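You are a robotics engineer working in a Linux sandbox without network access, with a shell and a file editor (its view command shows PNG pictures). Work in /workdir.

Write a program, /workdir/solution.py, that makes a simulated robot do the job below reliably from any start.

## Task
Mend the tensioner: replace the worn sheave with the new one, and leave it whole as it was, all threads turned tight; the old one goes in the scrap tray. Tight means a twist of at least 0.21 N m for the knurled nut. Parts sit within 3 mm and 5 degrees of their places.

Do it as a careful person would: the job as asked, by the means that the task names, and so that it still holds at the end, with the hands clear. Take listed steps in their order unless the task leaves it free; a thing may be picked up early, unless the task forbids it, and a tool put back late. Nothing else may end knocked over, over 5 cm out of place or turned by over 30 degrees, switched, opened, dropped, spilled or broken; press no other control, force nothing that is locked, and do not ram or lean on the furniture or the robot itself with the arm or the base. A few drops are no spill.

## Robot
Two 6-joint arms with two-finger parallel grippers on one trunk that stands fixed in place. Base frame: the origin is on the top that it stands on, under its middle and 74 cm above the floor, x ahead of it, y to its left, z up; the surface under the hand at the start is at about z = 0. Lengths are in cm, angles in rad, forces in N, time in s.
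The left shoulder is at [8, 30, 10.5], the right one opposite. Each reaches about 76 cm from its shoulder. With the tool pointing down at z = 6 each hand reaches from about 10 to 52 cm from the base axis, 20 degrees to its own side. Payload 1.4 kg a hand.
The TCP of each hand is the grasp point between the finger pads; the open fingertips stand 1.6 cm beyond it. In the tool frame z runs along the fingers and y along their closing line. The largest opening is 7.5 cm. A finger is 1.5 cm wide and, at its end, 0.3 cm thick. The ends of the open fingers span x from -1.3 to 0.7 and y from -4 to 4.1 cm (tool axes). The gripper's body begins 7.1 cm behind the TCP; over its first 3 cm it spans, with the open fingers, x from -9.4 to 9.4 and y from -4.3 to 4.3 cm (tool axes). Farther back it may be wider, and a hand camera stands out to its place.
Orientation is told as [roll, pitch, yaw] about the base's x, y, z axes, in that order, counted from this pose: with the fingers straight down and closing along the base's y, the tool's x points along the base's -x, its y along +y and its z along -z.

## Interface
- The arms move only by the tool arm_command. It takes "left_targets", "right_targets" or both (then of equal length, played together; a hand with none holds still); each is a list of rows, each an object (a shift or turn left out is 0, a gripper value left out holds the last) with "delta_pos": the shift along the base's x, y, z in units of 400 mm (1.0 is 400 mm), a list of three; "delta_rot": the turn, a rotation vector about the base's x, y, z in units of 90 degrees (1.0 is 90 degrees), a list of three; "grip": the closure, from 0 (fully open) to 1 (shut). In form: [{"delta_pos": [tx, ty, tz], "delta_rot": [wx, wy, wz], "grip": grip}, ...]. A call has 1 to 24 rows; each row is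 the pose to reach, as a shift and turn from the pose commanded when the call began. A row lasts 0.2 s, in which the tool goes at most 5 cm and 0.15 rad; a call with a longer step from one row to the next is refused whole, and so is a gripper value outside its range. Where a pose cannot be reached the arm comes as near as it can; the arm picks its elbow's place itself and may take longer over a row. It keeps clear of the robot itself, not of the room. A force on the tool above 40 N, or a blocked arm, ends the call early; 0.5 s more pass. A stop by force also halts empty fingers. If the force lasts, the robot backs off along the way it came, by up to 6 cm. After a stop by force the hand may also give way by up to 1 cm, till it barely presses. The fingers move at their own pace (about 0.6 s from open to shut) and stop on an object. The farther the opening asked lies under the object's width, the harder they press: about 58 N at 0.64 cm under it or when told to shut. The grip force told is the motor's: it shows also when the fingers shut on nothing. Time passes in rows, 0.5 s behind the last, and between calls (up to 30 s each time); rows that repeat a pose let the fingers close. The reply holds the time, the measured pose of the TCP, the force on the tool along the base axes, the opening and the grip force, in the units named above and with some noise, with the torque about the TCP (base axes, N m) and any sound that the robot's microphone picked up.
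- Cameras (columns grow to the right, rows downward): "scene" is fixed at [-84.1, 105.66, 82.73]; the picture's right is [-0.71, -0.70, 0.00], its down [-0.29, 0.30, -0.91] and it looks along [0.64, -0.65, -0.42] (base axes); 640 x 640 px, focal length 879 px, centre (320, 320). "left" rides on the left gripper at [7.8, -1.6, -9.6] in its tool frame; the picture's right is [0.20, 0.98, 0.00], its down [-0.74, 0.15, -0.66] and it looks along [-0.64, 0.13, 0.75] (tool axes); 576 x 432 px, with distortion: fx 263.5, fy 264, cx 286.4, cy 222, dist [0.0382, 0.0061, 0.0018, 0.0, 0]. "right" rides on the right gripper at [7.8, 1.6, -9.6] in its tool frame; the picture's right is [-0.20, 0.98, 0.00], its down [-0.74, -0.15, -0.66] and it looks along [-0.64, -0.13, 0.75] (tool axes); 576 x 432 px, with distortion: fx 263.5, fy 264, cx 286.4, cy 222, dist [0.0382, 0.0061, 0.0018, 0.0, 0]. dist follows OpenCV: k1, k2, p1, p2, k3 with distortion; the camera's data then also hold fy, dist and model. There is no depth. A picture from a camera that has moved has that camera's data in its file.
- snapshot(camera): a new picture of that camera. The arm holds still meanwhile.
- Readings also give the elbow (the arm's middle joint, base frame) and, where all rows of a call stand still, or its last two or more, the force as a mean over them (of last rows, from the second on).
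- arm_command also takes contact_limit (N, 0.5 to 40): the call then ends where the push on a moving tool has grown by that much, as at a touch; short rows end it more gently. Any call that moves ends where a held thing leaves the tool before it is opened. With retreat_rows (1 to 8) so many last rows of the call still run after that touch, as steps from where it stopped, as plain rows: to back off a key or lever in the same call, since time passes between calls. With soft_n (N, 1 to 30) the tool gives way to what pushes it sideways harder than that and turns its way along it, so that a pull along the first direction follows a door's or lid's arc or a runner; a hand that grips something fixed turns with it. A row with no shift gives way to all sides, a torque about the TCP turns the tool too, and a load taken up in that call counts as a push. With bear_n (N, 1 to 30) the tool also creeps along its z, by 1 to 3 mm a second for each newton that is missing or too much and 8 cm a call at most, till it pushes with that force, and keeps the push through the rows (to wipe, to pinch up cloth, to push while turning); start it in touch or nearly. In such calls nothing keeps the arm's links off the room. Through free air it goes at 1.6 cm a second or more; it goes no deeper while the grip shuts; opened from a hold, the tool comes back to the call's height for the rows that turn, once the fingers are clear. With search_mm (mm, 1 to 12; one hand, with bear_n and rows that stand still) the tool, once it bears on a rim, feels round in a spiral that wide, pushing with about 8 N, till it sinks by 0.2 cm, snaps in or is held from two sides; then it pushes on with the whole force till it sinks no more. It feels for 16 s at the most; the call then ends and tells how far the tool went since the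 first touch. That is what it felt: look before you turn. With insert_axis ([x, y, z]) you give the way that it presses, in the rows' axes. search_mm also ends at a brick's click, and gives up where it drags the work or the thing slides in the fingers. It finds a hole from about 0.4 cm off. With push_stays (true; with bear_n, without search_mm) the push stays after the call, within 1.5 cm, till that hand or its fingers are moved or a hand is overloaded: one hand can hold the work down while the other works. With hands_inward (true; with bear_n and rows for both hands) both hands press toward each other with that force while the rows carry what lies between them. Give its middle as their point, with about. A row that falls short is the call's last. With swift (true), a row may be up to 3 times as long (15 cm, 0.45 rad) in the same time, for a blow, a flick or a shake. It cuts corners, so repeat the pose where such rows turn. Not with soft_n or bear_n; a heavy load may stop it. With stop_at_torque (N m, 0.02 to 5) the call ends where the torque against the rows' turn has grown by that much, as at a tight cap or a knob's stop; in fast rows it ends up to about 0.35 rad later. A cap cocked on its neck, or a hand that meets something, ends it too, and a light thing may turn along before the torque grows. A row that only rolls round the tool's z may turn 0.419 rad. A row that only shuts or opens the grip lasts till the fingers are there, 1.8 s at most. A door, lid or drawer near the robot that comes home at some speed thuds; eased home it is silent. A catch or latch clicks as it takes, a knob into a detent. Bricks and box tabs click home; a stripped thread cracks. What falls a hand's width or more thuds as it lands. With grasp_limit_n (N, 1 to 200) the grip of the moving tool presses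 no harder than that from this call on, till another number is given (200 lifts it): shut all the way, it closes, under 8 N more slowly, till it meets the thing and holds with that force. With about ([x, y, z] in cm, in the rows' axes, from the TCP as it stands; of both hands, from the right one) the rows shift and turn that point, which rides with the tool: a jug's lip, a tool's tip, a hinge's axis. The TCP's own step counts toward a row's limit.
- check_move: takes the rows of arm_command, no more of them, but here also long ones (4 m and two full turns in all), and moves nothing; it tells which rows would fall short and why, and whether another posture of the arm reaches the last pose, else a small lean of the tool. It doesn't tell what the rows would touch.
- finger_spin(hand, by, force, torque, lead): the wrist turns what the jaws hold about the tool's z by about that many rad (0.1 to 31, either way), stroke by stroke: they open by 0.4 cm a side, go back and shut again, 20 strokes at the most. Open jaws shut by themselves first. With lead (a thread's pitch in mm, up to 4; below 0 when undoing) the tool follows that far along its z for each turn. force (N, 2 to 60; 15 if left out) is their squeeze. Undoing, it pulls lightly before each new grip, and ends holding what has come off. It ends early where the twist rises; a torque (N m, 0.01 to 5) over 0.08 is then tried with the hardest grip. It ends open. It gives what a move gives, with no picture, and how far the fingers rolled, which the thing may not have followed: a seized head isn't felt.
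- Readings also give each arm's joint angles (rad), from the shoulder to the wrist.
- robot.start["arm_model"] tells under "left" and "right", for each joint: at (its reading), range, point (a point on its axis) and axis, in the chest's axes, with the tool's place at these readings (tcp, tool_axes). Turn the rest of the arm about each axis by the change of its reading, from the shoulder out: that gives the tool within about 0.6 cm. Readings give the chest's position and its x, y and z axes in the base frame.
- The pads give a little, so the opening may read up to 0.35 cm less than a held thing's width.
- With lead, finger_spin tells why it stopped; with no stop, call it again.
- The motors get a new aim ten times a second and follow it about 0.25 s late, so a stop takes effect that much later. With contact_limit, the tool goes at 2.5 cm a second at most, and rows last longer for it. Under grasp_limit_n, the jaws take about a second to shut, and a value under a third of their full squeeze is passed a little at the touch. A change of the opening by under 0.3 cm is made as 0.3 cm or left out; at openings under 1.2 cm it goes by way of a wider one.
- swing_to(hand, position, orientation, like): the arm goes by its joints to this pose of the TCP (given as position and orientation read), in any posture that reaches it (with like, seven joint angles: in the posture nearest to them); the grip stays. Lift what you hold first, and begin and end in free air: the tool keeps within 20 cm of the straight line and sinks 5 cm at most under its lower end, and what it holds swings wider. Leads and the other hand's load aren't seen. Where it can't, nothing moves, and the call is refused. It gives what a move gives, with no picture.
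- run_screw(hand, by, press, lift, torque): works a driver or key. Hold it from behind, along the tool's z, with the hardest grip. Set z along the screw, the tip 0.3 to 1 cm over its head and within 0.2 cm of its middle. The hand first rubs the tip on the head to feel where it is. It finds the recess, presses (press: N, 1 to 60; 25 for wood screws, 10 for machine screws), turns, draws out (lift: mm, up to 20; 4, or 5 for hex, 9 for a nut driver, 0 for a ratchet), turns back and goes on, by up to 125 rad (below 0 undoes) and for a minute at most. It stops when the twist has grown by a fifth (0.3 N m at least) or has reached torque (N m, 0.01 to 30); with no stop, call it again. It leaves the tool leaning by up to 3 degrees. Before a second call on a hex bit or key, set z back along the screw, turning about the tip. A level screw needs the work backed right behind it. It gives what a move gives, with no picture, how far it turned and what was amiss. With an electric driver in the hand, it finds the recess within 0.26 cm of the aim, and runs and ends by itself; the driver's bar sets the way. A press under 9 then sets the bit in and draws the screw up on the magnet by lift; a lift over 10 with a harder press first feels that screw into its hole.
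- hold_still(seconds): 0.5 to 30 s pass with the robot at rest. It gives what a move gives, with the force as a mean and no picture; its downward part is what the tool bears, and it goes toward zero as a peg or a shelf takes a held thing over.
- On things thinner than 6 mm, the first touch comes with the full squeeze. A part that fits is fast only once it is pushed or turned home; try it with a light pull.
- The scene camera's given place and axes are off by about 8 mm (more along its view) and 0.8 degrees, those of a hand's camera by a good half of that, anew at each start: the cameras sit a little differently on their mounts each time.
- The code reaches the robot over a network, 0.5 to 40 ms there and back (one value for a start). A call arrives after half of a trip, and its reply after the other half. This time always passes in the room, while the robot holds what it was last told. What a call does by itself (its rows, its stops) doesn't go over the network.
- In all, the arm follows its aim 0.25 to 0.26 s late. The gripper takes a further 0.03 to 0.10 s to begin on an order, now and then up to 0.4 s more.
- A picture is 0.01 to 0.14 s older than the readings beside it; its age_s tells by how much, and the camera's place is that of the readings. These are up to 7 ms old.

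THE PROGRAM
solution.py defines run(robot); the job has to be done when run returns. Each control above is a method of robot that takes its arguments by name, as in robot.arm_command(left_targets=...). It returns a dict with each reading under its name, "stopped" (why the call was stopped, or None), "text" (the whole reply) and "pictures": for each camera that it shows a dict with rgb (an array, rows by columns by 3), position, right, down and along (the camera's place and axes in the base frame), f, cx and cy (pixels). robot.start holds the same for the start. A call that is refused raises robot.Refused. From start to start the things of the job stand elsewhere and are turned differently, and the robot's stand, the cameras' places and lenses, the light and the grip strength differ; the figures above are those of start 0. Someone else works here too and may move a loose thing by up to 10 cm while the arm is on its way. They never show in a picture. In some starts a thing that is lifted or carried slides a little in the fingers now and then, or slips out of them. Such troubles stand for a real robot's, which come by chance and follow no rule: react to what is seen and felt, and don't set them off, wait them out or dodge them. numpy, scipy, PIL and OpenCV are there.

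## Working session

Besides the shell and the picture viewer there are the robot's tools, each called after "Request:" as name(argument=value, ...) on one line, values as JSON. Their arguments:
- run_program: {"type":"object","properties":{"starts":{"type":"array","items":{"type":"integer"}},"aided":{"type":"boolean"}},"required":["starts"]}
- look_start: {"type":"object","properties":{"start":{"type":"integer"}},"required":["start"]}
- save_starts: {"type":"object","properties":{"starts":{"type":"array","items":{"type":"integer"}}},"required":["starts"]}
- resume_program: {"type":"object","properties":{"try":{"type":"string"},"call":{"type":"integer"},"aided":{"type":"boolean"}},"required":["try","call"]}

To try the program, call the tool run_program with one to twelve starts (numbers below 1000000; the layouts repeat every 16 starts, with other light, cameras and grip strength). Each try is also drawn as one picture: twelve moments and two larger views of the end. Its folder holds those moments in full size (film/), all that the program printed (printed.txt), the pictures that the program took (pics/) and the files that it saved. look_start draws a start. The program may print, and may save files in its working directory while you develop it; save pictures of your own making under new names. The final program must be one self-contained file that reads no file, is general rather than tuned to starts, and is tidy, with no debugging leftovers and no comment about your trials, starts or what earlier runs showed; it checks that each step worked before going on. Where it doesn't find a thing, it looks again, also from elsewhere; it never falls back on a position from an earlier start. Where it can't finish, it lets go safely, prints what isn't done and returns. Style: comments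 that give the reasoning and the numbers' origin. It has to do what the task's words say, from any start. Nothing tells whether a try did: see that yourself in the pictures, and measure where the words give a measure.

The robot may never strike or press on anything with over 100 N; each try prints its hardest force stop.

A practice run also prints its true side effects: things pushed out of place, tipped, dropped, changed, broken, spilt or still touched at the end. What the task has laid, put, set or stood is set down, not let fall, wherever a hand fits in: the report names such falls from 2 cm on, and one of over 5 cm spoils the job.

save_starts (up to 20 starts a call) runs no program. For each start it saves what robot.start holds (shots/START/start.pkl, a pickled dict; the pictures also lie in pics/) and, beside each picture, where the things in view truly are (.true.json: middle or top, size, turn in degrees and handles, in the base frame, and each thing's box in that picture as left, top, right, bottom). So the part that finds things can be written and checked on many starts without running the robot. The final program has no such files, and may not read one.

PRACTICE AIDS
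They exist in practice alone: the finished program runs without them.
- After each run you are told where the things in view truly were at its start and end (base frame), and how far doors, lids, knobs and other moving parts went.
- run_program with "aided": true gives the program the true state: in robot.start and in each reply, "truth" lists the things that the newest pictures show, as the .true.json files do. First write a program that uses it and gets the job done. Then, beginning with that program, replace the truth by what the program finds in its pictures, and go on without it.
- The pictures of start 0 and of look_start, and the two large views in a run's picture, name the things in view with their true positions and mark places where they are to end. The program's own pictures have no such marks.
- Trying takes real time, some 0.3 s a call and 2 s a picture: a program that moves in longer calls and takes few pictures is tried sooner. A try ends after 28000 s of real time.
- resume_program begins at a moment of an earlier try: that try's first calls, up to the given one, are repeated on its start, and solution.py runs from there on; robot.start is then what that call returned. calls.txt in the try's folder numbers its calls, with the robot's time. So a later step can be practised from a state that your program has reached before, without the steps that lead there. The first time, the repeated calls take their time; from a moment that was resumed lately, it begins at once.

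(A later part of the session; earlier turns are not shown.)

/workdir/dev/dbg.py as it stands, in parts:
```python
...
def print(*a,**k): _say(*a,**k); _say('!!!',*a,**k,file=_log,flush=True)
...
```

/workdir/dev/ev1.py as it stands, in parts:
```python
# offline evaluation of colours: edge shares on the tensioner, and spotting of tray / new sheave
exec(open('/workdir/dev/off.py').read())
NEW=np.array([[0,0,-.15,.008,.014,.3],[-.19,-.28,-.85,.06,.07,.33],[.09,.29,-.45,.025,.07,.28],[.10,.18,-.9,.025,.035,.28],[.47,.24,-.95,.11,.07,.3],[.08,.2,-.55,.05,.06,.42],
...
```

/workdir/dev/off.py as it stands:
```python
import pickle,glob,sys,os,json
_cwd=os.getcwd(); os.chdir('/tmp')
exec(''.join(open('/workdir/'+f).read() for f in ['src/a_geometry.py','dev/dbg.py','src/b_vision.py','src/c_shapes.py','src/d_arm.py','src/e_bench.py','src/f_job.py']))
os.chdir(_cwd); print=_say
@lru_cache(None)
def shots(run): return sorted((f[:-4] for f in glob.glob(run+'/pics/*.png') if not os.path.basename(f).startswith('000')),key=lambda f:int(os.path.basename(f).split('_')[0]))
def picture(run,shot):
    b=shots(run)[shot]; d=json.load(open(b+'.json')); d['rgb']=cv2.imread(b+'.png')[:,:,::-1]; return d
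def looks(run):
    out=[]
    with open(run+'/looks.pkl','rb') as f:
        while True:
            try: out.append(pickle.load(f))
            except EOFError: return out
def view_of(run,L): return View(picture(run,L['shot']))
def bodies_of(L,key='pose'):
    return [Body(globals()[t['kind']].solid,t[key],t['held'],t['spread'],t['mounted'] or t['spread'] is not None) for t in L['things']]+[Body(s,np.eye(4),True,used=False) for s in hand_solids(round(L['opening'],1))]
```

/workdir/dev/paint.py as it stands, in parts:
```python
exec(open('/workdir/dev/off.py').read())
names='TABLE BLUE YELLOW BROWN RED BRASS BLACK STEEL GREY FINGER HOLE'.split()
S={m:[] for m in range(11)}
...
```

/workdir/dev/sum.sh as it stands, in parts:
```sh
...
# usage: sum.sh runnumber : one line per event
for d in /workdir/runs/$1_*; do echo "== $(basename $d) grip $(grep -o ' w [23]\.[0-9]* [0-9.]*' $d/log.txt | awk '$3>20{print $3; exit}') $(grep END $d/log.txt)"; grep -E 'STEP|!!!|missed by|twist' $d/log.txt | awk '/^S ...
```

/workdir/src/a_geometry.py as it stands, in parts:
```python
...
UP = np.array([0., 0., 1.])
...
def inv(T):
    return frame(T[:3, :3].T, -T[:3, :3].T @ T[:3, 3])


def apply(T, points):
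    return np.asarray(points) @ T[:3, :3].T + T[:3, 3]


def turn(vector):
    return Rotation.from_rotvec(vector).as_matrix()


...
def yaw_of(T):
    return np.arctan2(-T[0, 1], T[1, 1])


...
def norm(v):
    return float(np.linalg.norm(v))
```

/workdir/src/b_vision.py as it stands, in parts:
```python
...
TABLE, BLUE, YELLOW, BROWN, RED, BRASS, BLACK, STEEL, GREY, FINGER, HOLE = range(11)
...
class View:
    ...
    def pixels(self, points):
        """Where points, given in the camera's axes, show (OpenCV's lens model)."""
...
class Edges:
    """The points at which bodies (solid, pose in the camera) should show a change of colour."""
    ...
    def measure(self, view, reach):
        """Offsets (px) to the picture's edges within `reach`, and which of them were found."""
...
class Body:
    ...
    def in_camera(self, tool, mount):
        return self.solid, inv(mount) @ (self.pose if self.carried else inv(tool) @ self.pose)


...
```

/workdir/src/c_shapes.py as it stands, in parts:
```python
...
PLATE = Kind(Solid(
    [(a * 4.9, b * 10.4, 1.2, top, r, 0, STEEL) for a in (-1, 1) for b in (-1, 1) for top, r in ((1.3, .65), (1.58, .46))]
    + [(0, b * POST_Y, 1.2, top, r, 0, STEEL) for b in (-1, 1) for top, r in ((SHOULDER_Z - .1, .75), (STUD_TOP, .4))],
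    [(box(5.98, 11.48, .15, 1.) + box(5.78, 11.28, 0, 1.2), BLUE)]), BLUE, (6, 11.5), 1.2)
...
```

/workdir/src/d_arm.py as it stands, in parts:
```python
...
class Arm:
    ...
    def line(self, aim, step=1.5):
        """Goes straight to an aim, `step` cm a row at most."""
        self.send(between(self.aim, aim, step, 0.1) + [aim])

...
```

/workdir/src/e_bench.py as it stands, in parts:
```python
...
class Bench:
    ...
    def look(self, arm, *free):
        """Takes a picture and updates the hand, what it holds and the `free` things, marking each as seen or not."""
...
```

```bash
cd /workdir && awk '/STEP right upper spacer on the tens/{f=1} f' runs/030_start2/log.txt | sed 's/ | \(right\|left\) nut [^|]*//g; s/ | scrap tray[^|]*//; s/ | worn sheave[^|]*//' | cut -c1-250 | head -75
```

```text
STEP right upper spacer on the tensioner call 334 real 296 cpu 25
   [336] t=484.6 r pos [ 30.94 -10.59  13.54] spin 0 lag [ 0.01  0.1  -0.16] [ 0.2 -0.1 -0. ] F [-0.3 -0.5 -2.1] w 5.22 0.0   
   [337] t=486.7 r pos [ 23.75 -21.85  14.  ] spin -1 lag [0.12 0.36 0.01] [ 0.4 -0.5  0.2] F [-0.4  1.5 -1.1] w 4.29 0.1   
   [338] t=488.4 r pos [ 23.57 -22.24   8.09] spin 0 lag [-0.07 -0.04  0.29] [ 0.3 -0.3 -0.1] F [-0.5  0.7  1.2] w 4.29 0.1   
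  look 141 [339] r pos [ 23.51 -22.18   8.1 ] surprise [ 0.01  0.02 -0.05] [0.1 0.  0.1] sd 0.03 152/178 | tie bar 42/54 [ 16.17 -11.94  -0.  ] yaw 61.0| left nut 0/0 [21.85 11.91 -0.  ]| right upper spacer 58/58 [ 23.93 -22.07  -0.  ]
   [340] t=490.5 r pos [ 23.79 -22.17   3.97] spin 0 lag [ 0.02 -0.01  0.3 ] [ 0.5 -0.3 -0.4] F [-0.3 -0.5  1. ] w 4.29 0.1   
  look 142 [341] r pos [ 23.77 -22.15   4.01] surprise [-0.01  0.02 -0.01] [0.2 0.  0.1] sd 0.03 103/133 | tie bar 45/45 [ 16.17 -11.89  -0.  ] yaw 61.0| left nut 0/0 [21.85 11.91 -0.  ]| right upper spacer 66/68 [ 23.92 -22.07  -0.  ]
   [342] t=492.2 r pos [ 23.65 -22.17   1.71] spin 0 lag [0.01 0.02 0.23] [ 0.6 -0.1 -0.2] F [-0.6 -0.7  1.8] w 4.29 0.1   
  look 143 [343] r pos [ 23.65 -22.23   1.84] surprise [-0.01 -0.08  0.07] [-0.1 -0.1 -0.1] sd 0.04 69/85 | tie bar 31/31 [ 16.1  -11.92  -0.  ] yaw 61.0| left nut 0/0 [21.85 11.91 -0.  ]| right upper spacer 60/74 [ 23.96 -22.09  -0.  ]
   [344] t=493.3 r pos [ 23.65 -22.31   1.79] spin 0 lag [ 0.02 -0.02  0.24] [ 0.2 -0.2 -0.3] F [-1.  -0.7  0.5] w 2.55 56.3   
   [345] t=495.5 r pos [ 23.6  -22.4    4.17] spin 0 lag [-0.06 -0.08 -0.12] [-0.1  0.1 -0. ] F [-0.1  0.7 -2.1] w 2.55 55.9   
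   [346] t=497.6 r pos [ 23.58 -22.5   13.91] spin 0 lag [-0.03 -0.1  -0.09] [ 0.1 -0.2  0. ] F [-0.8  0.9 -0.6] w 2.55 56.1   
      truth: shaft spacer [23.1, -22.0, 12.5] y-103.0 t0
  look 144 [347] r pos [ 23.61 -22.38  13.84] surprise [ 0.01  0.03 -0.04] [0.1 0.2 0.1] sd 0.04 208/282 | tie bar 33/49 [ 16.09 -11.89  -0.  ] yaw 60.2| left nut 0/0 [21.85 11.91 -0.  ]| right upper spacer 50/56 [ 23.98 -22.25  11.96] ax [-1.9 -0.6]
   [348] t=499.9 r pos [ 30.72 -11.07  14.19] spin 0 lag [ 0.03 -0.25  0.09] [ 0.  -0.4 -0.8] F [-2.7 -2.5 -1.8] w 2.55 55.7   
      truth: shaft spacer [30.5, -10.9, 13.0] y-90.0 t2
  look 145 [349] r pos [ 30.81 -11.15  14.28] surprise [ 0.08 -0.04  0.04] [ 0.   0.1 -0.2] sd 0.03 326/375 | tie bar 0/0 [ 16.09 -11.89  -0.  ] yaw 60.2| left nut 7/7 [21.89 11.92 -0.  ]| right upper spacer 49/57 [ 31.16 -10.94  12.31] ax [-0.9 -0.3
   [350] t=501.2 r pos [ 30.56 -10.84  13.36] spin 0 lag [-0.04 -0.11  0.17] [ 0.1 -0.2  0.1] F [ 0.1 -1.1  1. ] w 2.55 56.2   
      truth: shaft spacer [30.2, -10.6, 12.1] y-88.0 t3
  look 146 [351] r pos [ 30.58 -10.83  13.4 ] surprise [ 0.11 -0.05  0.04] [ 0.   0.1 -0.1] sd 0.02 326/377 | tie bar 0/0 [ 16.09 -11.89  -0.  ] yaw 60.2| left nut 10/11 [21.87 11.92 -0.  ]| right upper spacer 50/52 [ 30.93 -10.59  11.37] ax [-0.1 -0
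   [352] t=502.9 r pos [ 30.59 -10.87  11.23] spin 0 lag [-0.06 -0.09  0.26] [ 0.1 -0.   0.4] F [0.3 1.5 0.8] w 2.55 56.7   
      truth: shaft spacer [30.2, -10.6, 10.0] y-89.0 t3
  look 147 [353] r pos [ 30.56 -10.79  11.24] surprise [ 0.08  0.01 -0.  ] [ 0.   0.3 -0.1] sd 0.02 336/409 | tie bar 3/3 [ 16.1  -11.87  -0.  ] yaw 60.4| left nut 5/5 [21.87 11.99 -0.  ]| right upper spacer 40/46 [ 30.92 -10.55   9.15] ax [1.2 0.7] 
   [354] t=504.0 r pos [ 30.51 -10.83  10.78] spin 0 lag [-0.1   0.03 -0.13] [-0.3  0.6  0.3] F [1.8 1.3 1.2] w 2.55 55.5   
   [355] t=504.9 r pos [ 30.53 -10.86  11.29] spin 0 lag [-0.11  0.08 -0.08] [-0.   0.3  0.2] F [-0.2  0.5 -1.2] w 2.55 55.7   
      truth: shaft spacer [30.1, -10.6, 10.1] y-89.0 t1
  look 148 [356] r pos [ 30.48 -10.83  11.34] surprise [0.07 0.02 0.03] [0.  0.3 0.1] sd 0.02 314/396 | tie bar 0/0 [ 16.09 -11.89  -0.  ] yaw 60.2| left nut 4/5 [21.86 11.99 -0.  ]| right upper spacer 38/45 [ 30.91 -10.54   9.24] ax [-0.1 -0.3] in [
   [357] t=506.0 r pos [ 30.55 -10.89  11.32] spin 0 lag [-0.12  0.14  0.01] [0.3 0.2 0.2] F [-0.8 -0.7 -1.3] w 2.55 56.1   
  look 149 [358] r pos [ 30.48 -10.83  11.35] surprise [0.04 0.06 0.02] [0.  0.2 0.1] sd 0.02 312/395 | tie bar 0/0 [ 16.09 -11.89  -0.  ] yaw 60.2| left nut 5/5 [21.86 11.96 -0.  ]| right upper spacer 38/45 [ 30.92 -10.54   9.23] ax [-0.2 -0.3] in [
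   [359] t=507.1 r pos [ 30.58 -10.97  11.31] spin 0 lag [-0.09  0.13  0.08] [0.1 0.  0.3] F [-3.  -1.4 -1.8] w 2.55 56.0   
   [360] t=508.0 r pos [ 30.6  -11.01  11.29] spin 0 lag [0.   0.05 0.1 ] [ 0.  -0.1  0.3] F [-4.6 -3.6 -2.4] w 2.55 56.2   
   [361] t=509.0 r pos [ 30.53 -10.96  11.29] spin 0 lag [0.02 0.03 0.12] [ 0.1 -0.1  0.3] F [1.8 1.2 0. ] w 2.55 56.3   
      truth: shaft spacer [30.1, -10.7, 10.0] y-89.0 t1
  look 150 [362] r pos [ 30.5  -10.94  11.3 ] surprise [0.03 0.07 0.01] [-0.   0.2  0.2] sd 0.02 321/398 | tie bar 0/0 [ 16.09 -11.89  -0.  ] yaw 60.2| left nut 3/3 [21.85 12.   -0.  ]| right upper spacer 41/48 [ 30.93 -10.66   9.18] ax [-0.1 -0.1] i
   [363] t=511.1 r pos [ 30.51 -10.96  10.17] spin 0 lag [0.   0.   0.73] [ 0.1 -0.2  0.3] F [4.7 4.4 8.3] w 2.55 55.8   
      truth: shaft spacer [30.1, -10.7, 9.0] y-89.0 t1
  look 151 [364] r pos [ 30.49 -10.93  10.24] surprise [0.   0.07 0.05] [-0.1  0.2  0.2] sd 0.02 324/416 | tie bar 4/4 [ 16.1  -11.87  -0.  ] yaw 60.4| left nut 0/0 [21.87 11.92 -0.  ]| right upper spacer 20/32 [ 30.91 -10.66   8.14] ax [0.2 0.2] in 
  spot 152 right upper spacer [-0.68 -0.05  2.16] -> [-0.32 -0.06  2.21] yaw -0 20/32
  spot 153 right upper spacer [-0.68 -0.05  2.16] -> [-0.09 -0.02  1.94] yaw -0 20/31
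  spot 154 right upper spacer [-0.68 -0.05  2.76] -> [-0.5  -0.07  2.42] yaw 0 18/34
  spot 155 right upper spacer [-0.68 -0.05  2.76] -> [-0.19 -0.04  2.06] yaw -0 20/33
  spot 156 right upper spacer [ 0.12 -0.05  2.16] -> [0.36 0.07 1.47] yaw 0 36/62
  spot 157 right upper spacer [ 0.12 -0.05  2.16] -> [0.42 0.07 1.42] yaw -0 32/62
  spot 158 right upper spacer [ 0.12 -0.05  2.76] -> [0.31 0.07 1.53] yaw 0 35/61
  spot 159 right upper spacer [ 0.12 -0.05  2.76] -> [0.4  0.06 1.45] yaw -0 33/61
       missed by [ 0.65  0.35 -0.   -0.14  0.21  0.  ]
   [365] t=513.3 r pos [ 30.97 -10.51  11.1 ] spin 0 lag [-0.14  0.13  0.07] [ 0.2 -0.2  0.4] F [-0.6 -1.8 -2.4] w 2.55 56.0   
   [366] t=515.6 r pos [ 31.07 -10.63   9.57] spin 0 lag [-0.05  0.    0.78] [ 0.1 -0.5  0.2] F [3.2 3.5 6.4] w 2.55 55.8   
      truth: shaft spacer [30.6, -10.5, 8.3] y-88.0 t15
  look 160 [367] r pos [ 31.14 -10.53   9.59] surprise [0.09 0.14 0.05] [ 0.  -0.2  0.1] sd 0.01 360/408 | tie bar 15/15 [ 16.16 -11.9   -0.  ] yaw 60.7| left nut 0/0 [21.87 11.92 -0.  ]| right upper spacer 41/53 [ 30.69 -10.77   8.13] ax [-0.8  0. ]
       missed by [ 0.25  0.12 -0.    0.    0.01  0.01]
   [368] t=521.1 r pos [ 31.08 -10.53   9.5 ] spin 0 lag [-0.13  0.03  0.71] [ 0.8 -0.1  0.1] F [2.6 1.9 3.7] w 2.52 56.0   
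      truth: shaft spacer [30.5, -10.5, 8.2] y-88.0 t14
  look 161 [369] r pos [ 31.14 -10.55   9.52] surprise [0.11 0.07 0.05] [ 0.2 -0.1 -0.1] sd 0.01 362/406 | tie bar 15/15 [ 16.17 -11.9   -0.  ] yaw 60.8| left nut 0/0 [21.87 11.92 -0.  ]| right upper spacer 38/53 [ 30.73 -10.75   8.01] ax [-1.5 -1.6]
   [370] t=522.7 r pos [ 31.15 -10.58   9.41] spin -1 lag [-0.11  0.01  1.44] [ 1.1 -0.6 -0. ] F [-3.8 -2.5  4.5] w 2.52 56.5   
      truth: shaft spacer [30.5, -10.5, 8.2] y-88.0 t12
  look 162 [371] r pos [ 31.12 -10.57   9.49] surprise [0.05 0.07 0.09] [ 0.2 -0.1 -0. ] sd 0.01 364/410 | tie bar 15/15 [ 16.16 -11.89  -0.  ] yaw 60.7| left nut 0/0 [21.87 11.92 -0.  ]| right upper spacer 35/54 [ 30.76 -10.72   7.93] ax [-3.  -2.7]
  spot 163 right upper spacer [-0.16  0.06  1.56] -> [0.13 0.05 1.64] yaw 0 41/56
  spot 164 right upper spacer [-0.16  0.06  1.56] -> [0.21 0.06 1.61] yaw 0 36/49
  spot 165 right upper spacer [-0.16  0.06  2.16] -> [0.12 0.05 1.65] yaw 0 38/56
  spot 166 right upper spacer [-0.16  0.06  2.16] -> [0.13 0.05 1.66] yaw 0 34/55
  spot 167 right upper spacer [0.64 0.06 1.56] -> [0.15 0.05 1.61] yaw 0 39/55
  spot 168 right upper spacer [0.64 0.06 1.56] -> [0.15 0.05 1.63] yaw 0 37/55
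  spot 169 right upper spacer [0.64 0.06 2.16] -> [0.14 0.05 1.61] yaw 0 38/54
  spot 170 right upper spacer [0.64 0.06 2.16] -> [0.14 0.05 1.64] yaw 0 36/54
   [372] t=524.3 r pos [ 31.04 -10.56   9.25] spin -1 lag [-0.15  0.02  1.65] [ 1.1 -0.8 -0. ] F [3.  1.8 8.9] w 2.48 55.9   
      truth: shaft spacer [30.5, -10.5, 8.0] y-84.0 t3
  look 171 [373] r pos [ 31.06 -10.63   9.27] surprise [ 0.07 -0.03  0.06] [ 0.1 -0.  -0.1] sd 0.01 367/409 | tie bar 15/15 [ 16.17 -11.91  -0.  ] yaw 60.9| left nut 0/0 [21.87 11.92 -0.  ]| right upper spacer 24/52 [ 30.76 -10.74   7.69] ax [-7.8 -5
  spot 172 right upper spacer [-0.27  0.05  1.64] -> [-0.09  0.07  1.58] yaw 0 34/56
  spot 173 right upper spacer [-0.27  0.05  1.64] -> [-0.23 -0.01  1.95] yaw 0 9/10
  spot 174 right upper spacer [-0.27  0.05  2.24] -> [-0.09  0.06  1.59] yaw 0 32/54
  spot 175 right upper spacer [-0.27  0.05  2.24] -> [0.06 0.07 1.54] yaw 0 25/47
  spot 176 right upper spacer [0.53 0.05 1.64] -> [-0.    0.06  1.52] yaw 1 30/53
  spot 177 right upper spacer [0.53 0.05 1.64] -> [0.1  0.07 1.49] yaw 0 28/54
  spot 178 right upper spacer [0.53 0.05 2.24] -> [-0.1   0.06  1.59] yaw 0 34/56
```

```bash
cd /workdir && cat > dev/zoom.py <<'EOF'
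# zoom.py run look...  : enlarged overlay round the held thing (or picture centre)
exec(open('/workdir/dev/off.py').read())
run='/workdir/runs/'+sys.argv[1]; LL={L['n']:L for L in looks(run)}; out=[]
for n in map(int,sys.argv[2:]):
    L=LL[n]; v=view_of(run,L); bs=bodies_of(L); bs[-2].used=True
    E=Edges(v,[b.in_camera(L['pose'],L['mount']) for b in bs],[i for i,b in enumerate(bs) if b.used])
    off,found=E.measure(v,3)
    c=v.pixels(apply(inv(L['mount']),[0,0,1.2])); h=int(os.environ.get('H',65)); sc=520/(2*h); o=np.round(c-h).astype(int)
    im=np.clip(v.rgb*170,0,255).astype(np.uint8)[o[1]:o[1]+2*h,o[0]:o[0]+2*h,::-1]
    im=(255*(im/255)**.7).astype(np.uint8); im=cv2.resize(im,None,fx=sc,fy=sc,interpolation=cv2.INTER_CUBIC)
    for u,nn,d,g in zip(E.uv,E.normal,off,found):
        q=lambda p:tuple(np.round(((p-o+.5)*sc-.5)*16).astype(int))
        cv2.circle(im,q(u),24,(0,255,0) if g else (255,0,255),-1,cv2.LINE_AA,4)
        if g: cv2.line(im,q(u),q(u+nn*d),(0,255,255),1,cv2.LINE_AA,4)
    cv2.putText(im,str(n),(5,20),0,.7,(255,255,255),2); out.append(im)
while len(out)%3: out.append(0*out[0])
cv2.imwrite('/workdir/pics/m.png',np.vstack([np.hstack(out[i:i+3]) for i in range(0,len(out),3)]))
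EOF
python dev/zoom.py 030_start2 143 144 146 150 160 171; grep -E 'look (14[3-9]|150) ' runs/030_start2/log.txt | sed 's/.*right upper spacer/sp/'
```

```text
sp 60/74 [ 23.96 -22.09  -0.  ]
sp 50/56 [ 23.98 -22.25  11.96] ax [-1.9 -0.6] in [-0.13 -0.02  1.91]
sp 49/57 [ 31.16 -10.94  12.31] ax [-0.9 -0.3] in [-0.19 -0.03  2.01]
sp 50/52 [ 30.93 -10.59  11.37] ax [-0.1 -0.2] in [-0.23 -0.04  2.06]
sp 40/46 [ 30.92 -10.55   9.15] ax [1.2 0.7] in [-0.26 -0.04  2.12]
sp 38/45 [ 30.91 -10.54   9.24] ax [-0.1 -0.3] in [-0.27 -0.04  2.15]
sp 38/45 [ 30.92 -10.54   9.23] ax [-0.2 -0.3] in [-0.29 -0.04  2.16]
sp 41/48 [ 30.93 -10.66   9.18] ax [-0.1 -0.1] in [-0.28 -0.05  2.16]
```

View /workdir/pics/m.png

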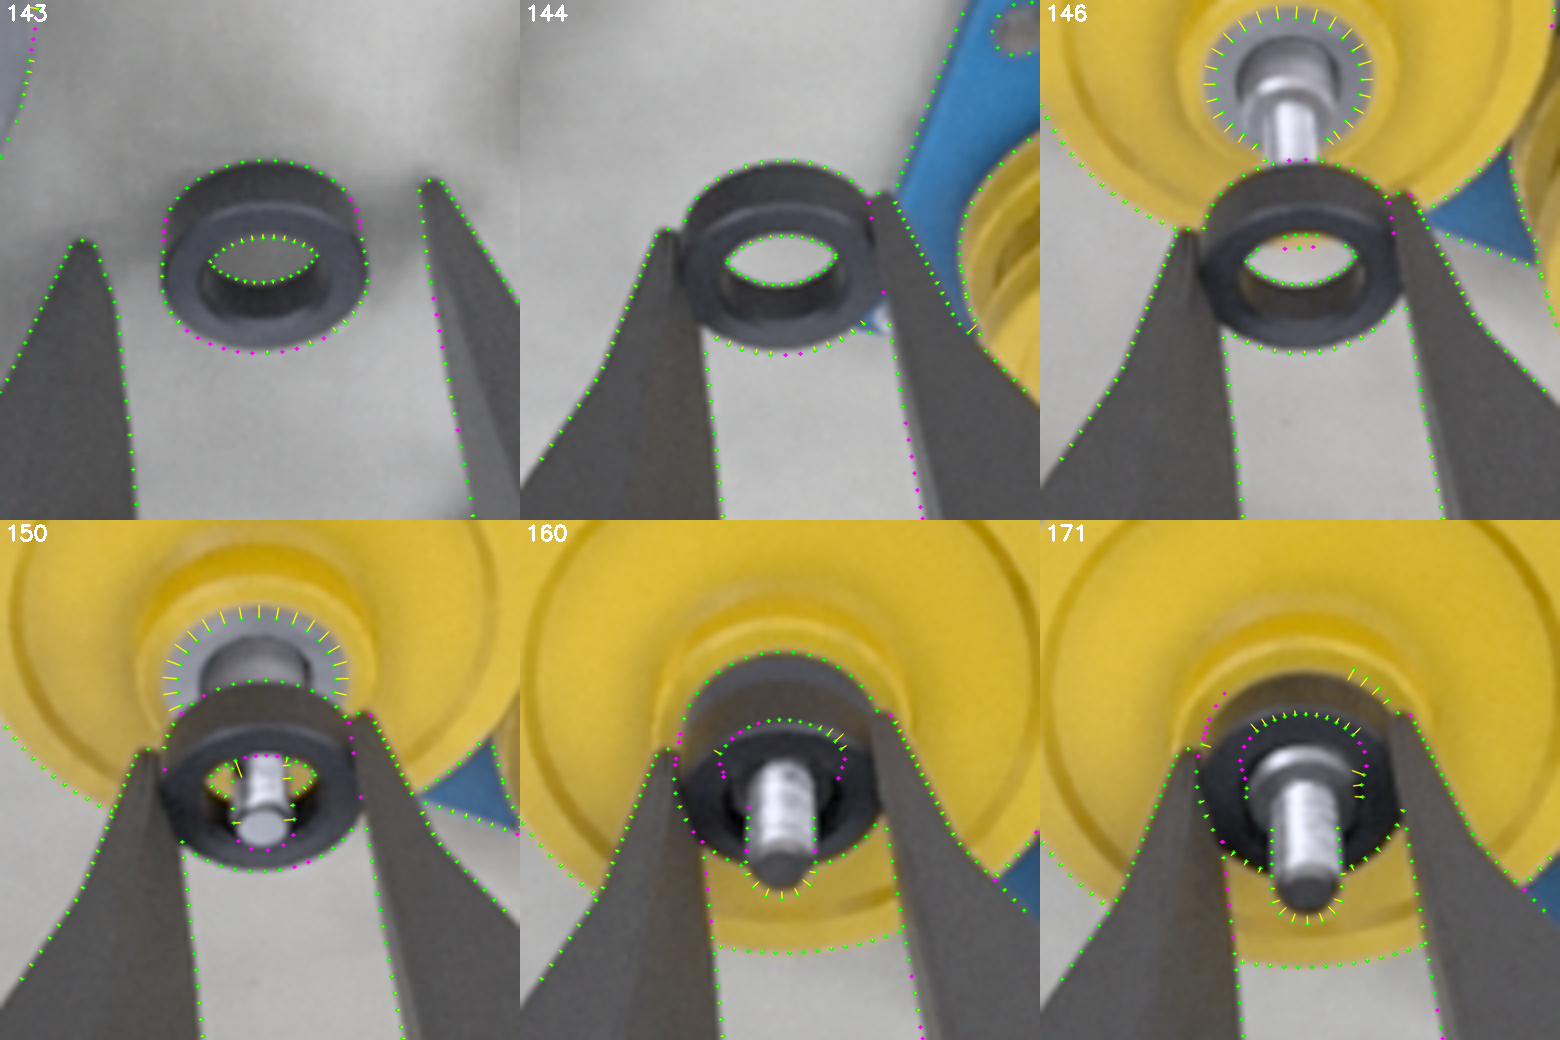

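```bash
cd /workdir && cat > dev/bias.py <<'EOF'
# estimated minus true place of held / lying parts, in the tensioner's frame, along the hand's heading
exec(open('/workdir/dev/off.py').read())
NAMES={'SHEAVE':'sheave','WORN':'worn sheave','SPACER':'shaft spacer','NUT':'knurled nut','BAR':'tie bar'}
def truth_frame(Ls):
    for L in Ls:
        s=[t['centre'] for t in L['truth'] or [] if t['name']=='sheave' and abs(t['centre'][2]-3)<.1]
        if len(s)==2: return np.r_[np.mean(s,0)[:2],0]
def errors(run):
    Ls=looks(run); c=truth_frame(Ls)
    for L in Ls:
        W=L['things'][0]['pose']; H=inv(W)@L['pose']
        for t in L['things']:
            if t['kind'] not in NAMES or t['mounted'] or t['matched']<.5*t['expected'] or t['expected']<20: continue
            P=(H@t['pose']) if t['held'] else inv(W)@t['pose']
            if norm(P[:3,3]-H[:3,3])>4.5: continue
            mid=apply(P,[0,0,globals()[t['kind']].height/2])
            tr=[x for x in L['truth'] or [] if x['name']==NAMES[t['kind']] and norm(np.array(x['centre'])-c-mid)<1.5]
            if tr: yield L,t,turn(-yaw_of(H)*UP)@(mid-(np.array(tr[0]['centre'])-c)),norm(P[:2,3]),tr[0]
if __name__=='__main__':
    for run in sys.argv[1:]:
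        R={}
        for L,t,e,d,tr in errors(run):
            if t['held'] and d<7 or not t['held']: R.setdefault((t['kind'],'held' if t['held'] else 'lying',L['arm'][0]),[]).append(e)
        print(run)
        for k in sorted(R): print('  ',*k,len(R[k]),np.median(R[k],0),np.std(R[k],0))
EOF
python dev/bias.py runs/025_start0 runs/029_start0 runs/030_start2 runs/030_start8; grep -E -B2 -A1 'out of reach' runs/030_start2/log.txt | head -8 | cut -c1-330;  grep -E -B2 -A1 'out of reach' runs/030_start8/log.txt | head -4 | cut -c1-400
```

```text
runs/025_start0
   BAR held l 7 [ 0.01  0.02 -0.01] [0.03 0.03 0.04]
   BAR lying l 2 [-0.01 -0.04 -0.02] [0.02 0.01 0.  ]
   NUT held l 7 [ 0.04  0.   -0.11] [0.03 0.03 0.02]
   NUT held r 1 [-0.08  0.02  0.01] [0. 0. 0.]
   NUT lying l 12 [-0.03  0.01 -0.01] [0.02 0.   0.  ]
   SHEAVE held l 6 [-0.01 -0.01  0.03] [0.04 0.04 0.05]
   SHEAVE lying l 1 [ 0.06  0.08 -0.02] [0. 0. 0.]
   SPACER held r 6 [ 0.19 -0.04 -0.26] [0.07 0.05 0.09]
   SPACER lying r 8 [-0.05  0.06 -0.04] [0.01 0.01 0.  ]
   WORN held r 1 [0.03 0.   0.05] [0. 0. 0.]
runs/029_start0
   NUT held l 7 [-0.02 -0.   -0.05] [0.03 0.01 0.04]
   NUT held r 5 [-0.01 -0.04 -0.09] [0.02 0.03 0.04]
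   NUT lying l 2 [-0.01  0.03 -0.01] [0.02 0.   0.  ]
   NUT lying r 2 [-0.05  0.02 -0.01] [0.01 0.   0.  ]
runs/030_start2
   BAR held r 1 [0.05 0.04 0.04] [0. 0. 0.]
   NUT held l 1 [-0.01  0.02 -0.1 ] [0. 0. 0.]
   NUT held r 1 [-0.07  0.01  0.03] [0. 0. 0.]
   SHEAVE held r 6 [ 0.03  0.01 -0.04] [0.04 0.01 0.07]
   SHEAVE lying r 1 [-0.11 -0.07 -0.02] [0. 0. 0.]
   SPACER held r 11 [ 0.32 -0.03 -0.27] [0.29 0.06 0.27]
   SPACER lying r 2 [ 0.01 -0.08 -0.04] [0.01 0.02 0.  ]
   WORN held r 1 [0.08 0.04 0.02] [0. 0. 0.]
runs/030_start8
   BAR held r 1 [0.02 0.06 0.05] [0. 0. 0.]
   NUT held r 2 [ 0.01 -0.   -0.09] [0.04 0.   0.02]
   SHEAVE held r 6 [ 0.03  0.   -0.03] [0.04 0.03 0.04]
   SHEAVE lying r 1 [-0.02  0.04 -0.02] [0. 0. 0.]
   SPACER held r 15 [-0.14  0.06  0.02] [0.26 0.09 0.23]
   SPACER lying r 2 [ 0.    0.07 -0.04] [0. 0. 0.]
   WORN held r 1 [ 0.04 -0.06  0.07] [0. 0. 0.]
  look 189 [379] r pos [ 31.07 -10.58  12.07] surprise [ 0.14  0.04 -0.06] [ 0.1 -0.3 -0.1] sd 0.02 353/407 | tie bar 15/15 [ 16.18 -11.92  -0.  ] yaw 61.0 | scrap tray 9/12 [ 23.41 -33.93  -0.  ] yaw 75.4 | right nut 0/0 [ 20.02 -17.97  -0.  ] | left nut 4/4 [21.91 11.96 -0.  ] | worn sheave 0/0 [ 23.84 -34.08   0.4 ] | right u
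STEP tie bar on the tensioner call 378 real 334 cpu 28
   [380] t=535.1 r pos [ 31.11 -10.66  12.  ] spin -1 lag [ 0.03 -0.05 -1.71] [-0.   0.  -0.1] F [0.8 1.9 0.6] w 4.29 0.1   ['right hand out of reach, approached as far as the arm can: row 1 (row 1: joint 4 at its end (1 is at the shoulder); short by 1.5 cm and 0.0 rad)']
!!! Trying again: the right arm stopped: out of reach.
   [381] t=535.8 r pos [ 31.11 -10.66  12.1 ] spin -1 lag [-0.01  0.03 -1.6 ] [ 0.1 -0.1 -0. ] F [1.4 1.4 0.9] w 4.29 0.0   ['right hand out of reach, approached as far as the arm can: row 1 (row 1: joint 4 at its end (1 is at the shoulder); short by 0.8 cm and 0.0 rad)']
!!! Trying again: the right arm stopped: out of reach.
   [382] t=536.6 r pos [ 31.09 -10.69  12.12] spin -1 lag [-0.03 -0.01 -1.58] [-0.1  0.1  0. ] F [ 1.1  0.6 -0.9] w 4.29 0.0   ['right hand out of reach, approached as far as the arm can: row 1 (row 1: joint 4 at its end (1 is at the shoulder); short by 0.7 cm and 0.0 rad)']
!!! Trying again: the right arm stopped: out of reach.
  look 212 [382] r pos [ 30.97 -15.21   9.65] surprise [ 0.01 -0.03  0.07] [ 0.   0.1 -0.1] sd 0.01 386/451 | tie bar 0/0 [ 12.   -11.91   0.  ] yaw 102.6 | scrap tray 14/22 [ 23.45 -36.61  -0.  ] yaw 99.7 | right nut 0/0 [ 17.97 -21.96  -0.  ] | left nut 0/0 [ 19.85 -14.03  -0.  ] | worn sheave 0/0 [ 23.62 -36.43   0.4 ] | right upper spacer 41/55 [ 30.54 -15.39   7.86] ax [-3.7  0.6] in [0.15 0.
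!!! Trying again: the right upper spacer sticks on its post.
   [383] t=518.5 r pos [ 30.93 -15.26  12.41] spin -1 lag [-0.05 -0.04 -1.59] [ 0.   0.  -0.1] F [5.5 3.7 0.5] w 2.38 53.7   ['right hand out of reach, approached as far as the arm can: row 5 (row 5: joint 4 at its end (1 is at the shoulder); short by 1.5 cm and 0.0 rad)']
!!! Trying again: the right arm stopped: out of reach.
```

```bash
cd /workdir && cat > dev/pairs.py <<'EOF'
exec(open('/workdir/dev/off.py').read())
names='TABLE BLUE YELLOW BROWN RED BRASS BLACK STEEL GREY FINGER HOLE'.split()
R={}
for run in sys.argv[1:]:
    for L in looks(run)[8::2]:
        fx=[t for t in L['things'] if t['mounted']]; e=sum(t['expected'] for t in fx)
        if sum(t['matched'] for t in fx)<.7*e or any(t['held'] and t['kind']=='SPACER' for t in L['things']): continue
        v=view_of(run,L); bs=bodies_of(L)
        E=Edges(v,[b.in_camera(L['pose'],L['mount']) for b in bs],[i for i,b in enumerate(bs) if b.used])
        off,found=E.measure(v,3)
        for b,loc,i,o,d,g in zip(E.body,E.local,E.inner,E.outer,off,found):
            t=L['things'][b]; k=t['kind'].replace('WORN','SHEAVE')
            if k in('SHEAVE','SPACER','NUT'): key=(k,round(np.hypot(*loc[:2]),2),round(loc[2],2) if min(abs(loc[2]-z) for z in globals()[k].solid.cylinders[:,2:4].ravel())<1e-4 else -1)
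            elif k=='PLATE':
                r=np.hypot(loc[0],abs(loc[1])-5.5); key=(k,round(r,2),round(loc[2],2) if min(abs(loc[2]-z) for z in PLATE.solid.cylinders[:,2:4].ravel())<1e-4 else -1) if r<1 else (k,9,0)
            else: key=(k,0,0)
            dist=norm(apply(bs[b].in_camera(L['pose'],L['mount'])[1],loc))
            if dist<24: R.setdefault(key+(names[i],names[o]),[]).append((g,d,d*dist/264))
for k in sorted(R):
    x=np.array(R[k]); g=x[:,0]>0
    if len(x)>60: print(*k,'n',len(x),'found %.2f'%g.mean(),'off px %.2f sd %.2f cm %.3f'%(np.median(x[g,1]),1.48*np.median(abs(x[g,1]-np.median(x[g,1]))),np.median(x[g,2])) if g.sum()>5 else '')
EOF
python dev/pairs.py runs/025_start0 runs/030_start2 runs/030_start8 | sed 's/off px //; s/found //' | pr -2 -t -w 160
```

```text
BAR 0 0 RED BLACK n 269 0.85 0.15 sd 0.23 cm 0.009				SHEAVE 4.5 0.04 BROWN GREY n 345 0.98 0.01 sd 0.39 cm 0.001
BAR 0 0 RED BLUE n 261 0.99 0.44 sd 0.34 cm 0.022				SHEAVE 4.5 0.04 BROWN TABLE n 69 0.97 -0.15 sd 0.19 cm -0.012
BAR 0 0 RED BROWN n 1655 0.99 0.08 sd 0.28 cm 0.004				SHEAVE 4.5 0.04 BROWN YELLOW n 1329 0.97 -0.08 sd 0.34 cm -0.005
BAR 0 0 RED FINGER n 63 0.60 0.44 sd 0.23 cm 0.021				SHEAVE 4.5 0.04 YELLOW BLUE n 4218 1.00 0.10 sd 0.21 cm 0.007
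BAR 0 0 RED TABLE n 2547 0.99 -0.09 sd 0.18 cm -0.005				SHEAVE 4.5 0.04 YELLOW TABLE n 350 1.00 -0.09 sd 0.27 cm -0.005
BAR 0 0 RED YELLOW n 3428 0.98 -0.13 sd 0.32 cm -0.008				SHEAVE 4.5 0.25 YELLOW BLUE n 199 0.99 0.26 sd 0.26 cm 0.020
NUT 0.42 1.38 HOLE BRASS n 1299 0.90 -0.04 sd 0.70 cm -0.002			SHEAVE 4.5 0.25 YELLOW TABLE n 100 1.00 -0.33 sd 0.30 cm -0.021
NUT 1.46 -1 BRASS FINGER n 102 0.73 0.34 sd 0.68 cm 0.017			SHEAVE 4.5 1.03 BROWN BLUE n 76 1.00 0.11 sd 0.19 cm 0.006
NUT 1.46 -1 BRASS RED n 120 0.66 0.07 sd 1.25 cm 0.004				SHEAVE 4.5 1.03 YELLOW BLUE n 289 1.00 0.31 sd 0.26 cm 0.024
NUT 1.46 -1 BRASS TABLE n 172 0.94 0.60 sd 0.39 cm 0.037			SHEAVE 4.5 1.03 YELLOW TABLE n 122 0.99 -0.33 sd 0.36 cm -0.023
NUT 1.46 0.53 BRASS RED n 1192 0.71 -0.01 sd 0.33 cm -0.000			SHEAVE 4.5 1.22 BROWN BLUE n 667 0.99 0.04 sd 0.22 cm 0.003
NUT 1.46 0.53 BRASS TABLE n 586 0.99 -0.15 sd 0.40 cm -0.008			SHEAVE 4.5 1.22 BROWN GREY n 445 1.00 0.06 sd 0.27 cm 0.003
NUT 1.46 1.38 BRASS FINGER n 96 0.89 -0.75 sd 0.99 cm -0.040			SHEAVE 4.5 1.22 BROWN TABLE n 1411 1.00 -0.06 sd 0.16 cm -0.004
NUT 1.46 1.38 BRASS RED n 233 0.79 -0.20 sd 0.37 cm -0.012			SHEAVE 4.5 1.22 BROWN YELLOW n 301 0.92 -0.14 sd 0.34 cm -0.009
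NUT 1.46 1.38 BRASS TABLE n 1643 0.90 -0.26 sd 0.32 cm -0.015			SHEAVE 4.5 1.22 YELLOW BLUE n 1200 0.98 0.39 sd 0.29 cm 0.028
PLATE 0.4 -1 STEEL RED n 252 1.00 0.19 sd 0.41 cm 0.012				SHEAVE 4.5 1.22 YELLOW TABLE n 2556 0.99 -0.07 sd 0.22 cm -0.005
PLATE 0.4 -1 STEEL TABLE n 94 0.53 -2.23 sd 2.09 cm -0.136			SPACER 0.85 0.0 BLACK TABLE n 129 0.89 -0.18 sd 0.44 cm -0.011
PLATE 0.4 10.57 STEEL RED n 85 0.79 -1.87 sd 0.79 cm -0.114			SPACER 0.85 0.92 BLACK STEEL n 207 0.23 1.79 sd 0.58 cm 0.100
PLATE 0.4 10.57 STEEL TABLE n 141 0.63 -1.89 sd 0.77 cm -0.128			SPACER 0.85 0.92 BLACK TABLE n 126 0.90 -0.12 sd 0.54 cm -0.008
PLATE 0.75 8.4 STEEL BLACK n 98 0.22 -0.34 sd 0.89 cm -0.018			SPACER 1.34 -1 BLACK TABLE n 69 0.84 -0.22 sd 0.30 cm -0.013
PLATE 9 0 BLUE TABLE n 5797 0.96 -0.03 sd 0.25 cm -0.002			SPACER 1.34 -1 BLACK YELLOW n 79 0.97 -0.24 sd 0.34 cm -0.020
PLATE 9 0 STEEL BLUE n 1478 0.99 0.04 sd 0.32 cm 0.003				SPACER 1.34 0.0 BLACK BROWN n 104 0.94 0.80 sd 0.58 cm 0.049
SHEAVE 1.2 2.36 STEEL BROWN n 469 0.98 3.32 sd 0.89 cm 0.180			SPACER 1.34 0.0 BLACK TABLE n 158 0.78 -0.41 sd 0.24 cm -0.024
SHEAVE 1.2 2.36 STEEL YELLOW n 451 0.98 3.24 sd 0.87 cm 0.171			SPACER 1.34 0.0 BLACK YELLOW n 428 0.58 0.26 sd 0.33 cm 0.019
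SHEAVE 4.5 -1 BROWN BLUE n 149 1.00 0.07 sd 0.25 cm 0.005			SPACER 1.34 0.92 BLACK BROWN n 79 1.00 -0.10 sd 0.33 cm -0.006
SHEAVE 4.5 -1 YELLOW BLUE n 591 1.00 0.32 sd 0.24 cm 0.024			SPACER 1.34 0.92 BLACK TABLE n 238 0.85 -0.52 sd 0.26 cm -0.033
SHEAVE 4.5 -1 YELLOW TABLE n 114 0.99 -0.14 sd 0.28 cm -0.010			SPACER 1.34 0.92 BLACK YELLOW n 107 1.00 -0.90 sd 0.33 cm -0.073
SHEAVE 4.5 0.04 BROWN BLUE n 210 0.98 -0.07 sd 0.25 cm -0.004			TRAY 0 0 GREY TABLE n 1469 0.66 -0.04 sd 0.26 cm -0.002
```

```bash
cd /workdir && grep -E 'spot|look' runs/030_start7/log.txt | cut -c1-120 | awk '!/spot/ || /2[6-9]\.[0-9]* +-1[0-3]\.[0-9]* +-?0\. +\] yaw/' | head -50; grep -B3 -m1 'missed by' runs/029_start0/log.txt | cut -c1-250
```

```text
  look 0 [6] r pos [  7.22 -14.5   15.71] surprise [-4.98  0.48  0.7 ] [-2.7  0.9  8.8] sd 0.51 50/143
  look 1 [6] r pos [ -2.48 -10.29  14.7 ] surprise [-14.67   4.7   -0.31] [ -0.4  -0.1 -36.2] sd 0.24 111/139
  look 2 [8] r pos [22.26 -1.31 14.73] surprise [-0.56  0.34 -0.26] [-0.7 -0.4 -0.2] sd 0.04 300/338
  look 3 [11] l pos [24.3  16.63 14.83] surprise [ 0.22  1.14 -0.13] [ 1.9  1.6 -1.4] sd 0.04 292/339
  look 4 [13] l pos [18.49 20.02 14.83] surprise [-0.05  0.38 -0.17] [ 1.9  1.5 -0.7] sd 0.08 207/239
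  look 10 [15] l pos [24.22 15.42 15.02] surprise [0.09 0.17 0.14] [ 0.1  0.  -0.1] sd 0.04 303/352 | new sheave 29/37 [
  spot 11 scrap tray [ 26.  -13.5   0. ] -> [ 28.74 -11.97  -0.  ] yaw 84 22/48
  spot 12 scrap tray [ 26.  -14.5   0. ] -> [ 28.67 -12.82  -0.  ] yaw 168 21/50
  look 15 [17] l pos [12.17 15.06 14.77] surprise [ 0.2   0.08 -0.14] [ 0.4 -0.3  0. ] sd 0.06 248/280 | new sheave 8/8 
  spot 16 scrap tray [28.5 -7.5  0. ] -> [ 29.78 -10.15   0.  ] yaw 97 8/32
  look 20 [19] l pos [19.69 22.29 14.78] surprise [-0.13 -0.15  0.01] [-0.1  0.1 -0.2] sd 0.05 237/273 | new sheave 68/8
  spot 21 scrap tray [27.5 -9.   0. ] -> [ 28.55 -12.07   0.  ] yaw 83 17/29
  spot 22 scrap tray [ 27. -10.   0.] -> [ 27.98 -11.36   0.  ] yaw 154 9/27
  look 25 [21] l pos [21.61 33.29 14.94] surprise [-0.09 -0.04 -0.  ] [-0.1  0.1  0.3] sd 0.08 112/114 | new sheave 73/9
  look 26 [24] r pos [22.22 -4.67 14.81] surprise [ 0.19 -0.61 -0.28] [-0.7 -0.5  0.4] sd 0.06 254/278 | new sheave 6/7 
  spot 27 scrap tray [ 29.  -10.5   0. ] -> [ 28.41 -10.93  -0.  ] yaw 159 12/94
  spot 28 scrap tray [ 29.  -10.5   0. ] -> [ 28.1  -11.46  -0.  ] yaw 77 24/93
  look 31 [26] r pos [23.38 -1.91 15.12] surprise [-0.12  0.03  0.01] [-0.1  0.   0.1] sd 0.04 292/332 | new sheave 10/1
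  spot 32 scrap tray [29. -9.  0.] -> [ 28.34 -10.11  -0.  ] yaw 154 10/83
  spot 33 scrap tray [29.5 -9.   0. ] -> [ 28.37 -10.24  -0.  ] yaw 76 21/83
  look 35 [28] r pos [ 12.16 -15.17  14.91] surprise [ 0.14 -0.23  0.02] [-0.1 -0.   0. ] sd 0.14 108/140 | new sheave 0
  spot 36 scrap tray [ 28.5 -13.    0. ] -> [ 28.81 -12.59  -0.  ] yaw 170 31/99
  spot 37 scrap tray [ 28.5 -12.    0. ] -> [ 28.23 -11.75  -0.  ] yaw 79 40/100
  look 40 [30] r pos [ 20.24 -22.21  15.26] surprise [0.12 0.27 0.27] [ 0.5 -0.5  0.2] sd 0.17 55/82 | new sheave 0/0 [2
  spot 41 scrap tray [ 28.5 -12.    0. ] -> [ 28.07 -11.97  -0.  ] yaw 80 42/111
  spot 42 scrap tray [ 28.5 -13.    0. ] -> [ 28.78 -12.61   0.  ] yaw 170 29/109
  look 45 [32] r pos [ 21.6  -33.34  15.12] surprise [0. 0. 0.] [0. 0. 0.] sd 0.32 0/0 | new sheave 0/0 [28.31 32.83 -0.
  look 48 [34] r pos [ 11.87 -15.54  14.94] surprise [-0.   -0.03  0.  ] [-0.1  0.1  0.1] sd 0.12 135/171 | new sheave 0
  spot 49 scrap tray [ 28.  -13.5   0. ] -> [ 28.86 -12.57  -0.  ] yaw 170 25/97
  spot 50 scrap tray [ 29. -12.   0.] -> [ 28.07 -11.86  -0.  ] yaw 78 34/98
  look 53 [36] r pos [ 20.22 -22.51  15.03] surprise [0.04 0.01 0.  ] [0.  0.1 0. ] sd 0.15 72/96 | new sheave 0/0 [28.3
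  spot 54 scrap tray [ 28.5 -12.    0. ] -> [ 28.1  -11.91  -0.  ] yaw 80 41/109
  spot 55 scrap tray [ 28.5 -13.    0. ] -> [ 28.73 -12.49   0.  ] yaw 171 23/109
  look 58 [38] r pos [ 21.75 -33.04  15.02] surprise [0. 0. 0.] [0. 0. 0.] sd 0.28 0/0 | new sheave 0/0 [28.31 32.83 -0.
  look 61 [40] r pos [ 16.2  -42.26  14.95] surprise [0. 0. 0.] [0. 0. 0.] sd 0.38 0/0 | new sheave 0/0 [28.31 32.83 -0.
  look 62 [42] r pos [ 32.26 -39.74  15.15] surprise [0. 0. 0.] [0. 0. 0.] sd 0.34 0/0 | new sheave 0/0 [28.31 32.83 -0.
  look 63 [44] r pos [ 32.22 -20.48  15.02] surprise [ 0.06 -0.12  0.03] [-0.  -0.1 -0.3] sd 0.12 74/83 | new sheave 0/0
  spot 64 scrap tray [ 30.  -11.5   0. ] -> [ 27.9  -12.04  -0.  ] yaw 79 52/82
  look 68 [46] r pos [22.11 -7.15 15.01] surprise [ 0.02 -0.01 -0.02] [ 0.  -0.  -0.1] sd 0.05 257/280 | new sheave 0/0 
  spot 69 scrap tray [ 28.5 -12.    0. ] -> [ 27.88 -11.9   -0.  ] yaw 79 52/109
  spot 70 scrap tray [ 28.5 -11.5   0. ] -> [ 28.   -11.73  -0.  ] yaw 159 19/116
  look 73 [49] l pos [12.12 15.17 15.  ] surprise [-0.03  0.01 -0.01] [-0.  -0.1 -0. ] sd 0.05 242/275 | new sheave 10/1
  spot 74 scrap tray [28. -8.  0.] -> [ 29.27 -10.59   0.  ] yaw 96 10/38
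  look 78 [51] l pos [20.1  22.47 14.97] surprise [-0.01 -0.04  0.02] [-0.   0.  -0.1] sd 0.05 226/267 | new sheave 69/8
  spot 79 scrap tray [ 28.5 -10.5   0. ] -> [ 29.56 -11.52   0.  ] yaw 92 11/29
  spot 80 scrap tray [ 27. -10.   0.] -> [ 28.08 -11.25   0.  ] yaw 154 9/23
  look 83 [53] l pos [21.44 33.3  14.97] surprise [-0.04  0.01  0.  ] [0.1 0.1 0.1] sd 0.07 111/114 | new sheave 73/91 [
  look 84 [55] l pos [16.37 42.05 14.87] surprise [ 0.    0.   -0.02] [-0.   0.1 -0. ] sd 0.14 0/0 | new sheave 50/68 [2
  look 85 [57] l pos [32.33 39.84 14.97] surprise [0. 0. 0.] [ 0. -0. -0.] sd 0.15 0/0 | new sheave 29/29 [28.31 32.78 -
  look 86 [59] l pos [32.54 20.6  14.97] surprise [ 0.04  0.06 -0.04] [0.1 0.1 0.2] sd 0.02 275/296 | new sheave 35/43 [
   [469] t=706.0 l pos [25.57 10.64 12.51] spin 0 lag [0.02 0.03 0.51] [ 0.2  0.2 -0.2] F [ 3.4 -1.8  6.5] w 2.69 58.2   
      truth: knurled nut [25.3, 10.6, 11.2] y-111.0 t2
  look 9 [470] l pos [25.47 10.68 12.52] surprise [0.05 0.05 0.04] [0.2 0.1 0.1] sd 0.02 326/348 | left nut 43/45 [25.63 10.53 10.51] ax [ 0.6 -0.3] in [0.14 0.   2.01]
       missed by [ 0.24 -0.1  -0.   -0.01 -0.01 -0.01]
```

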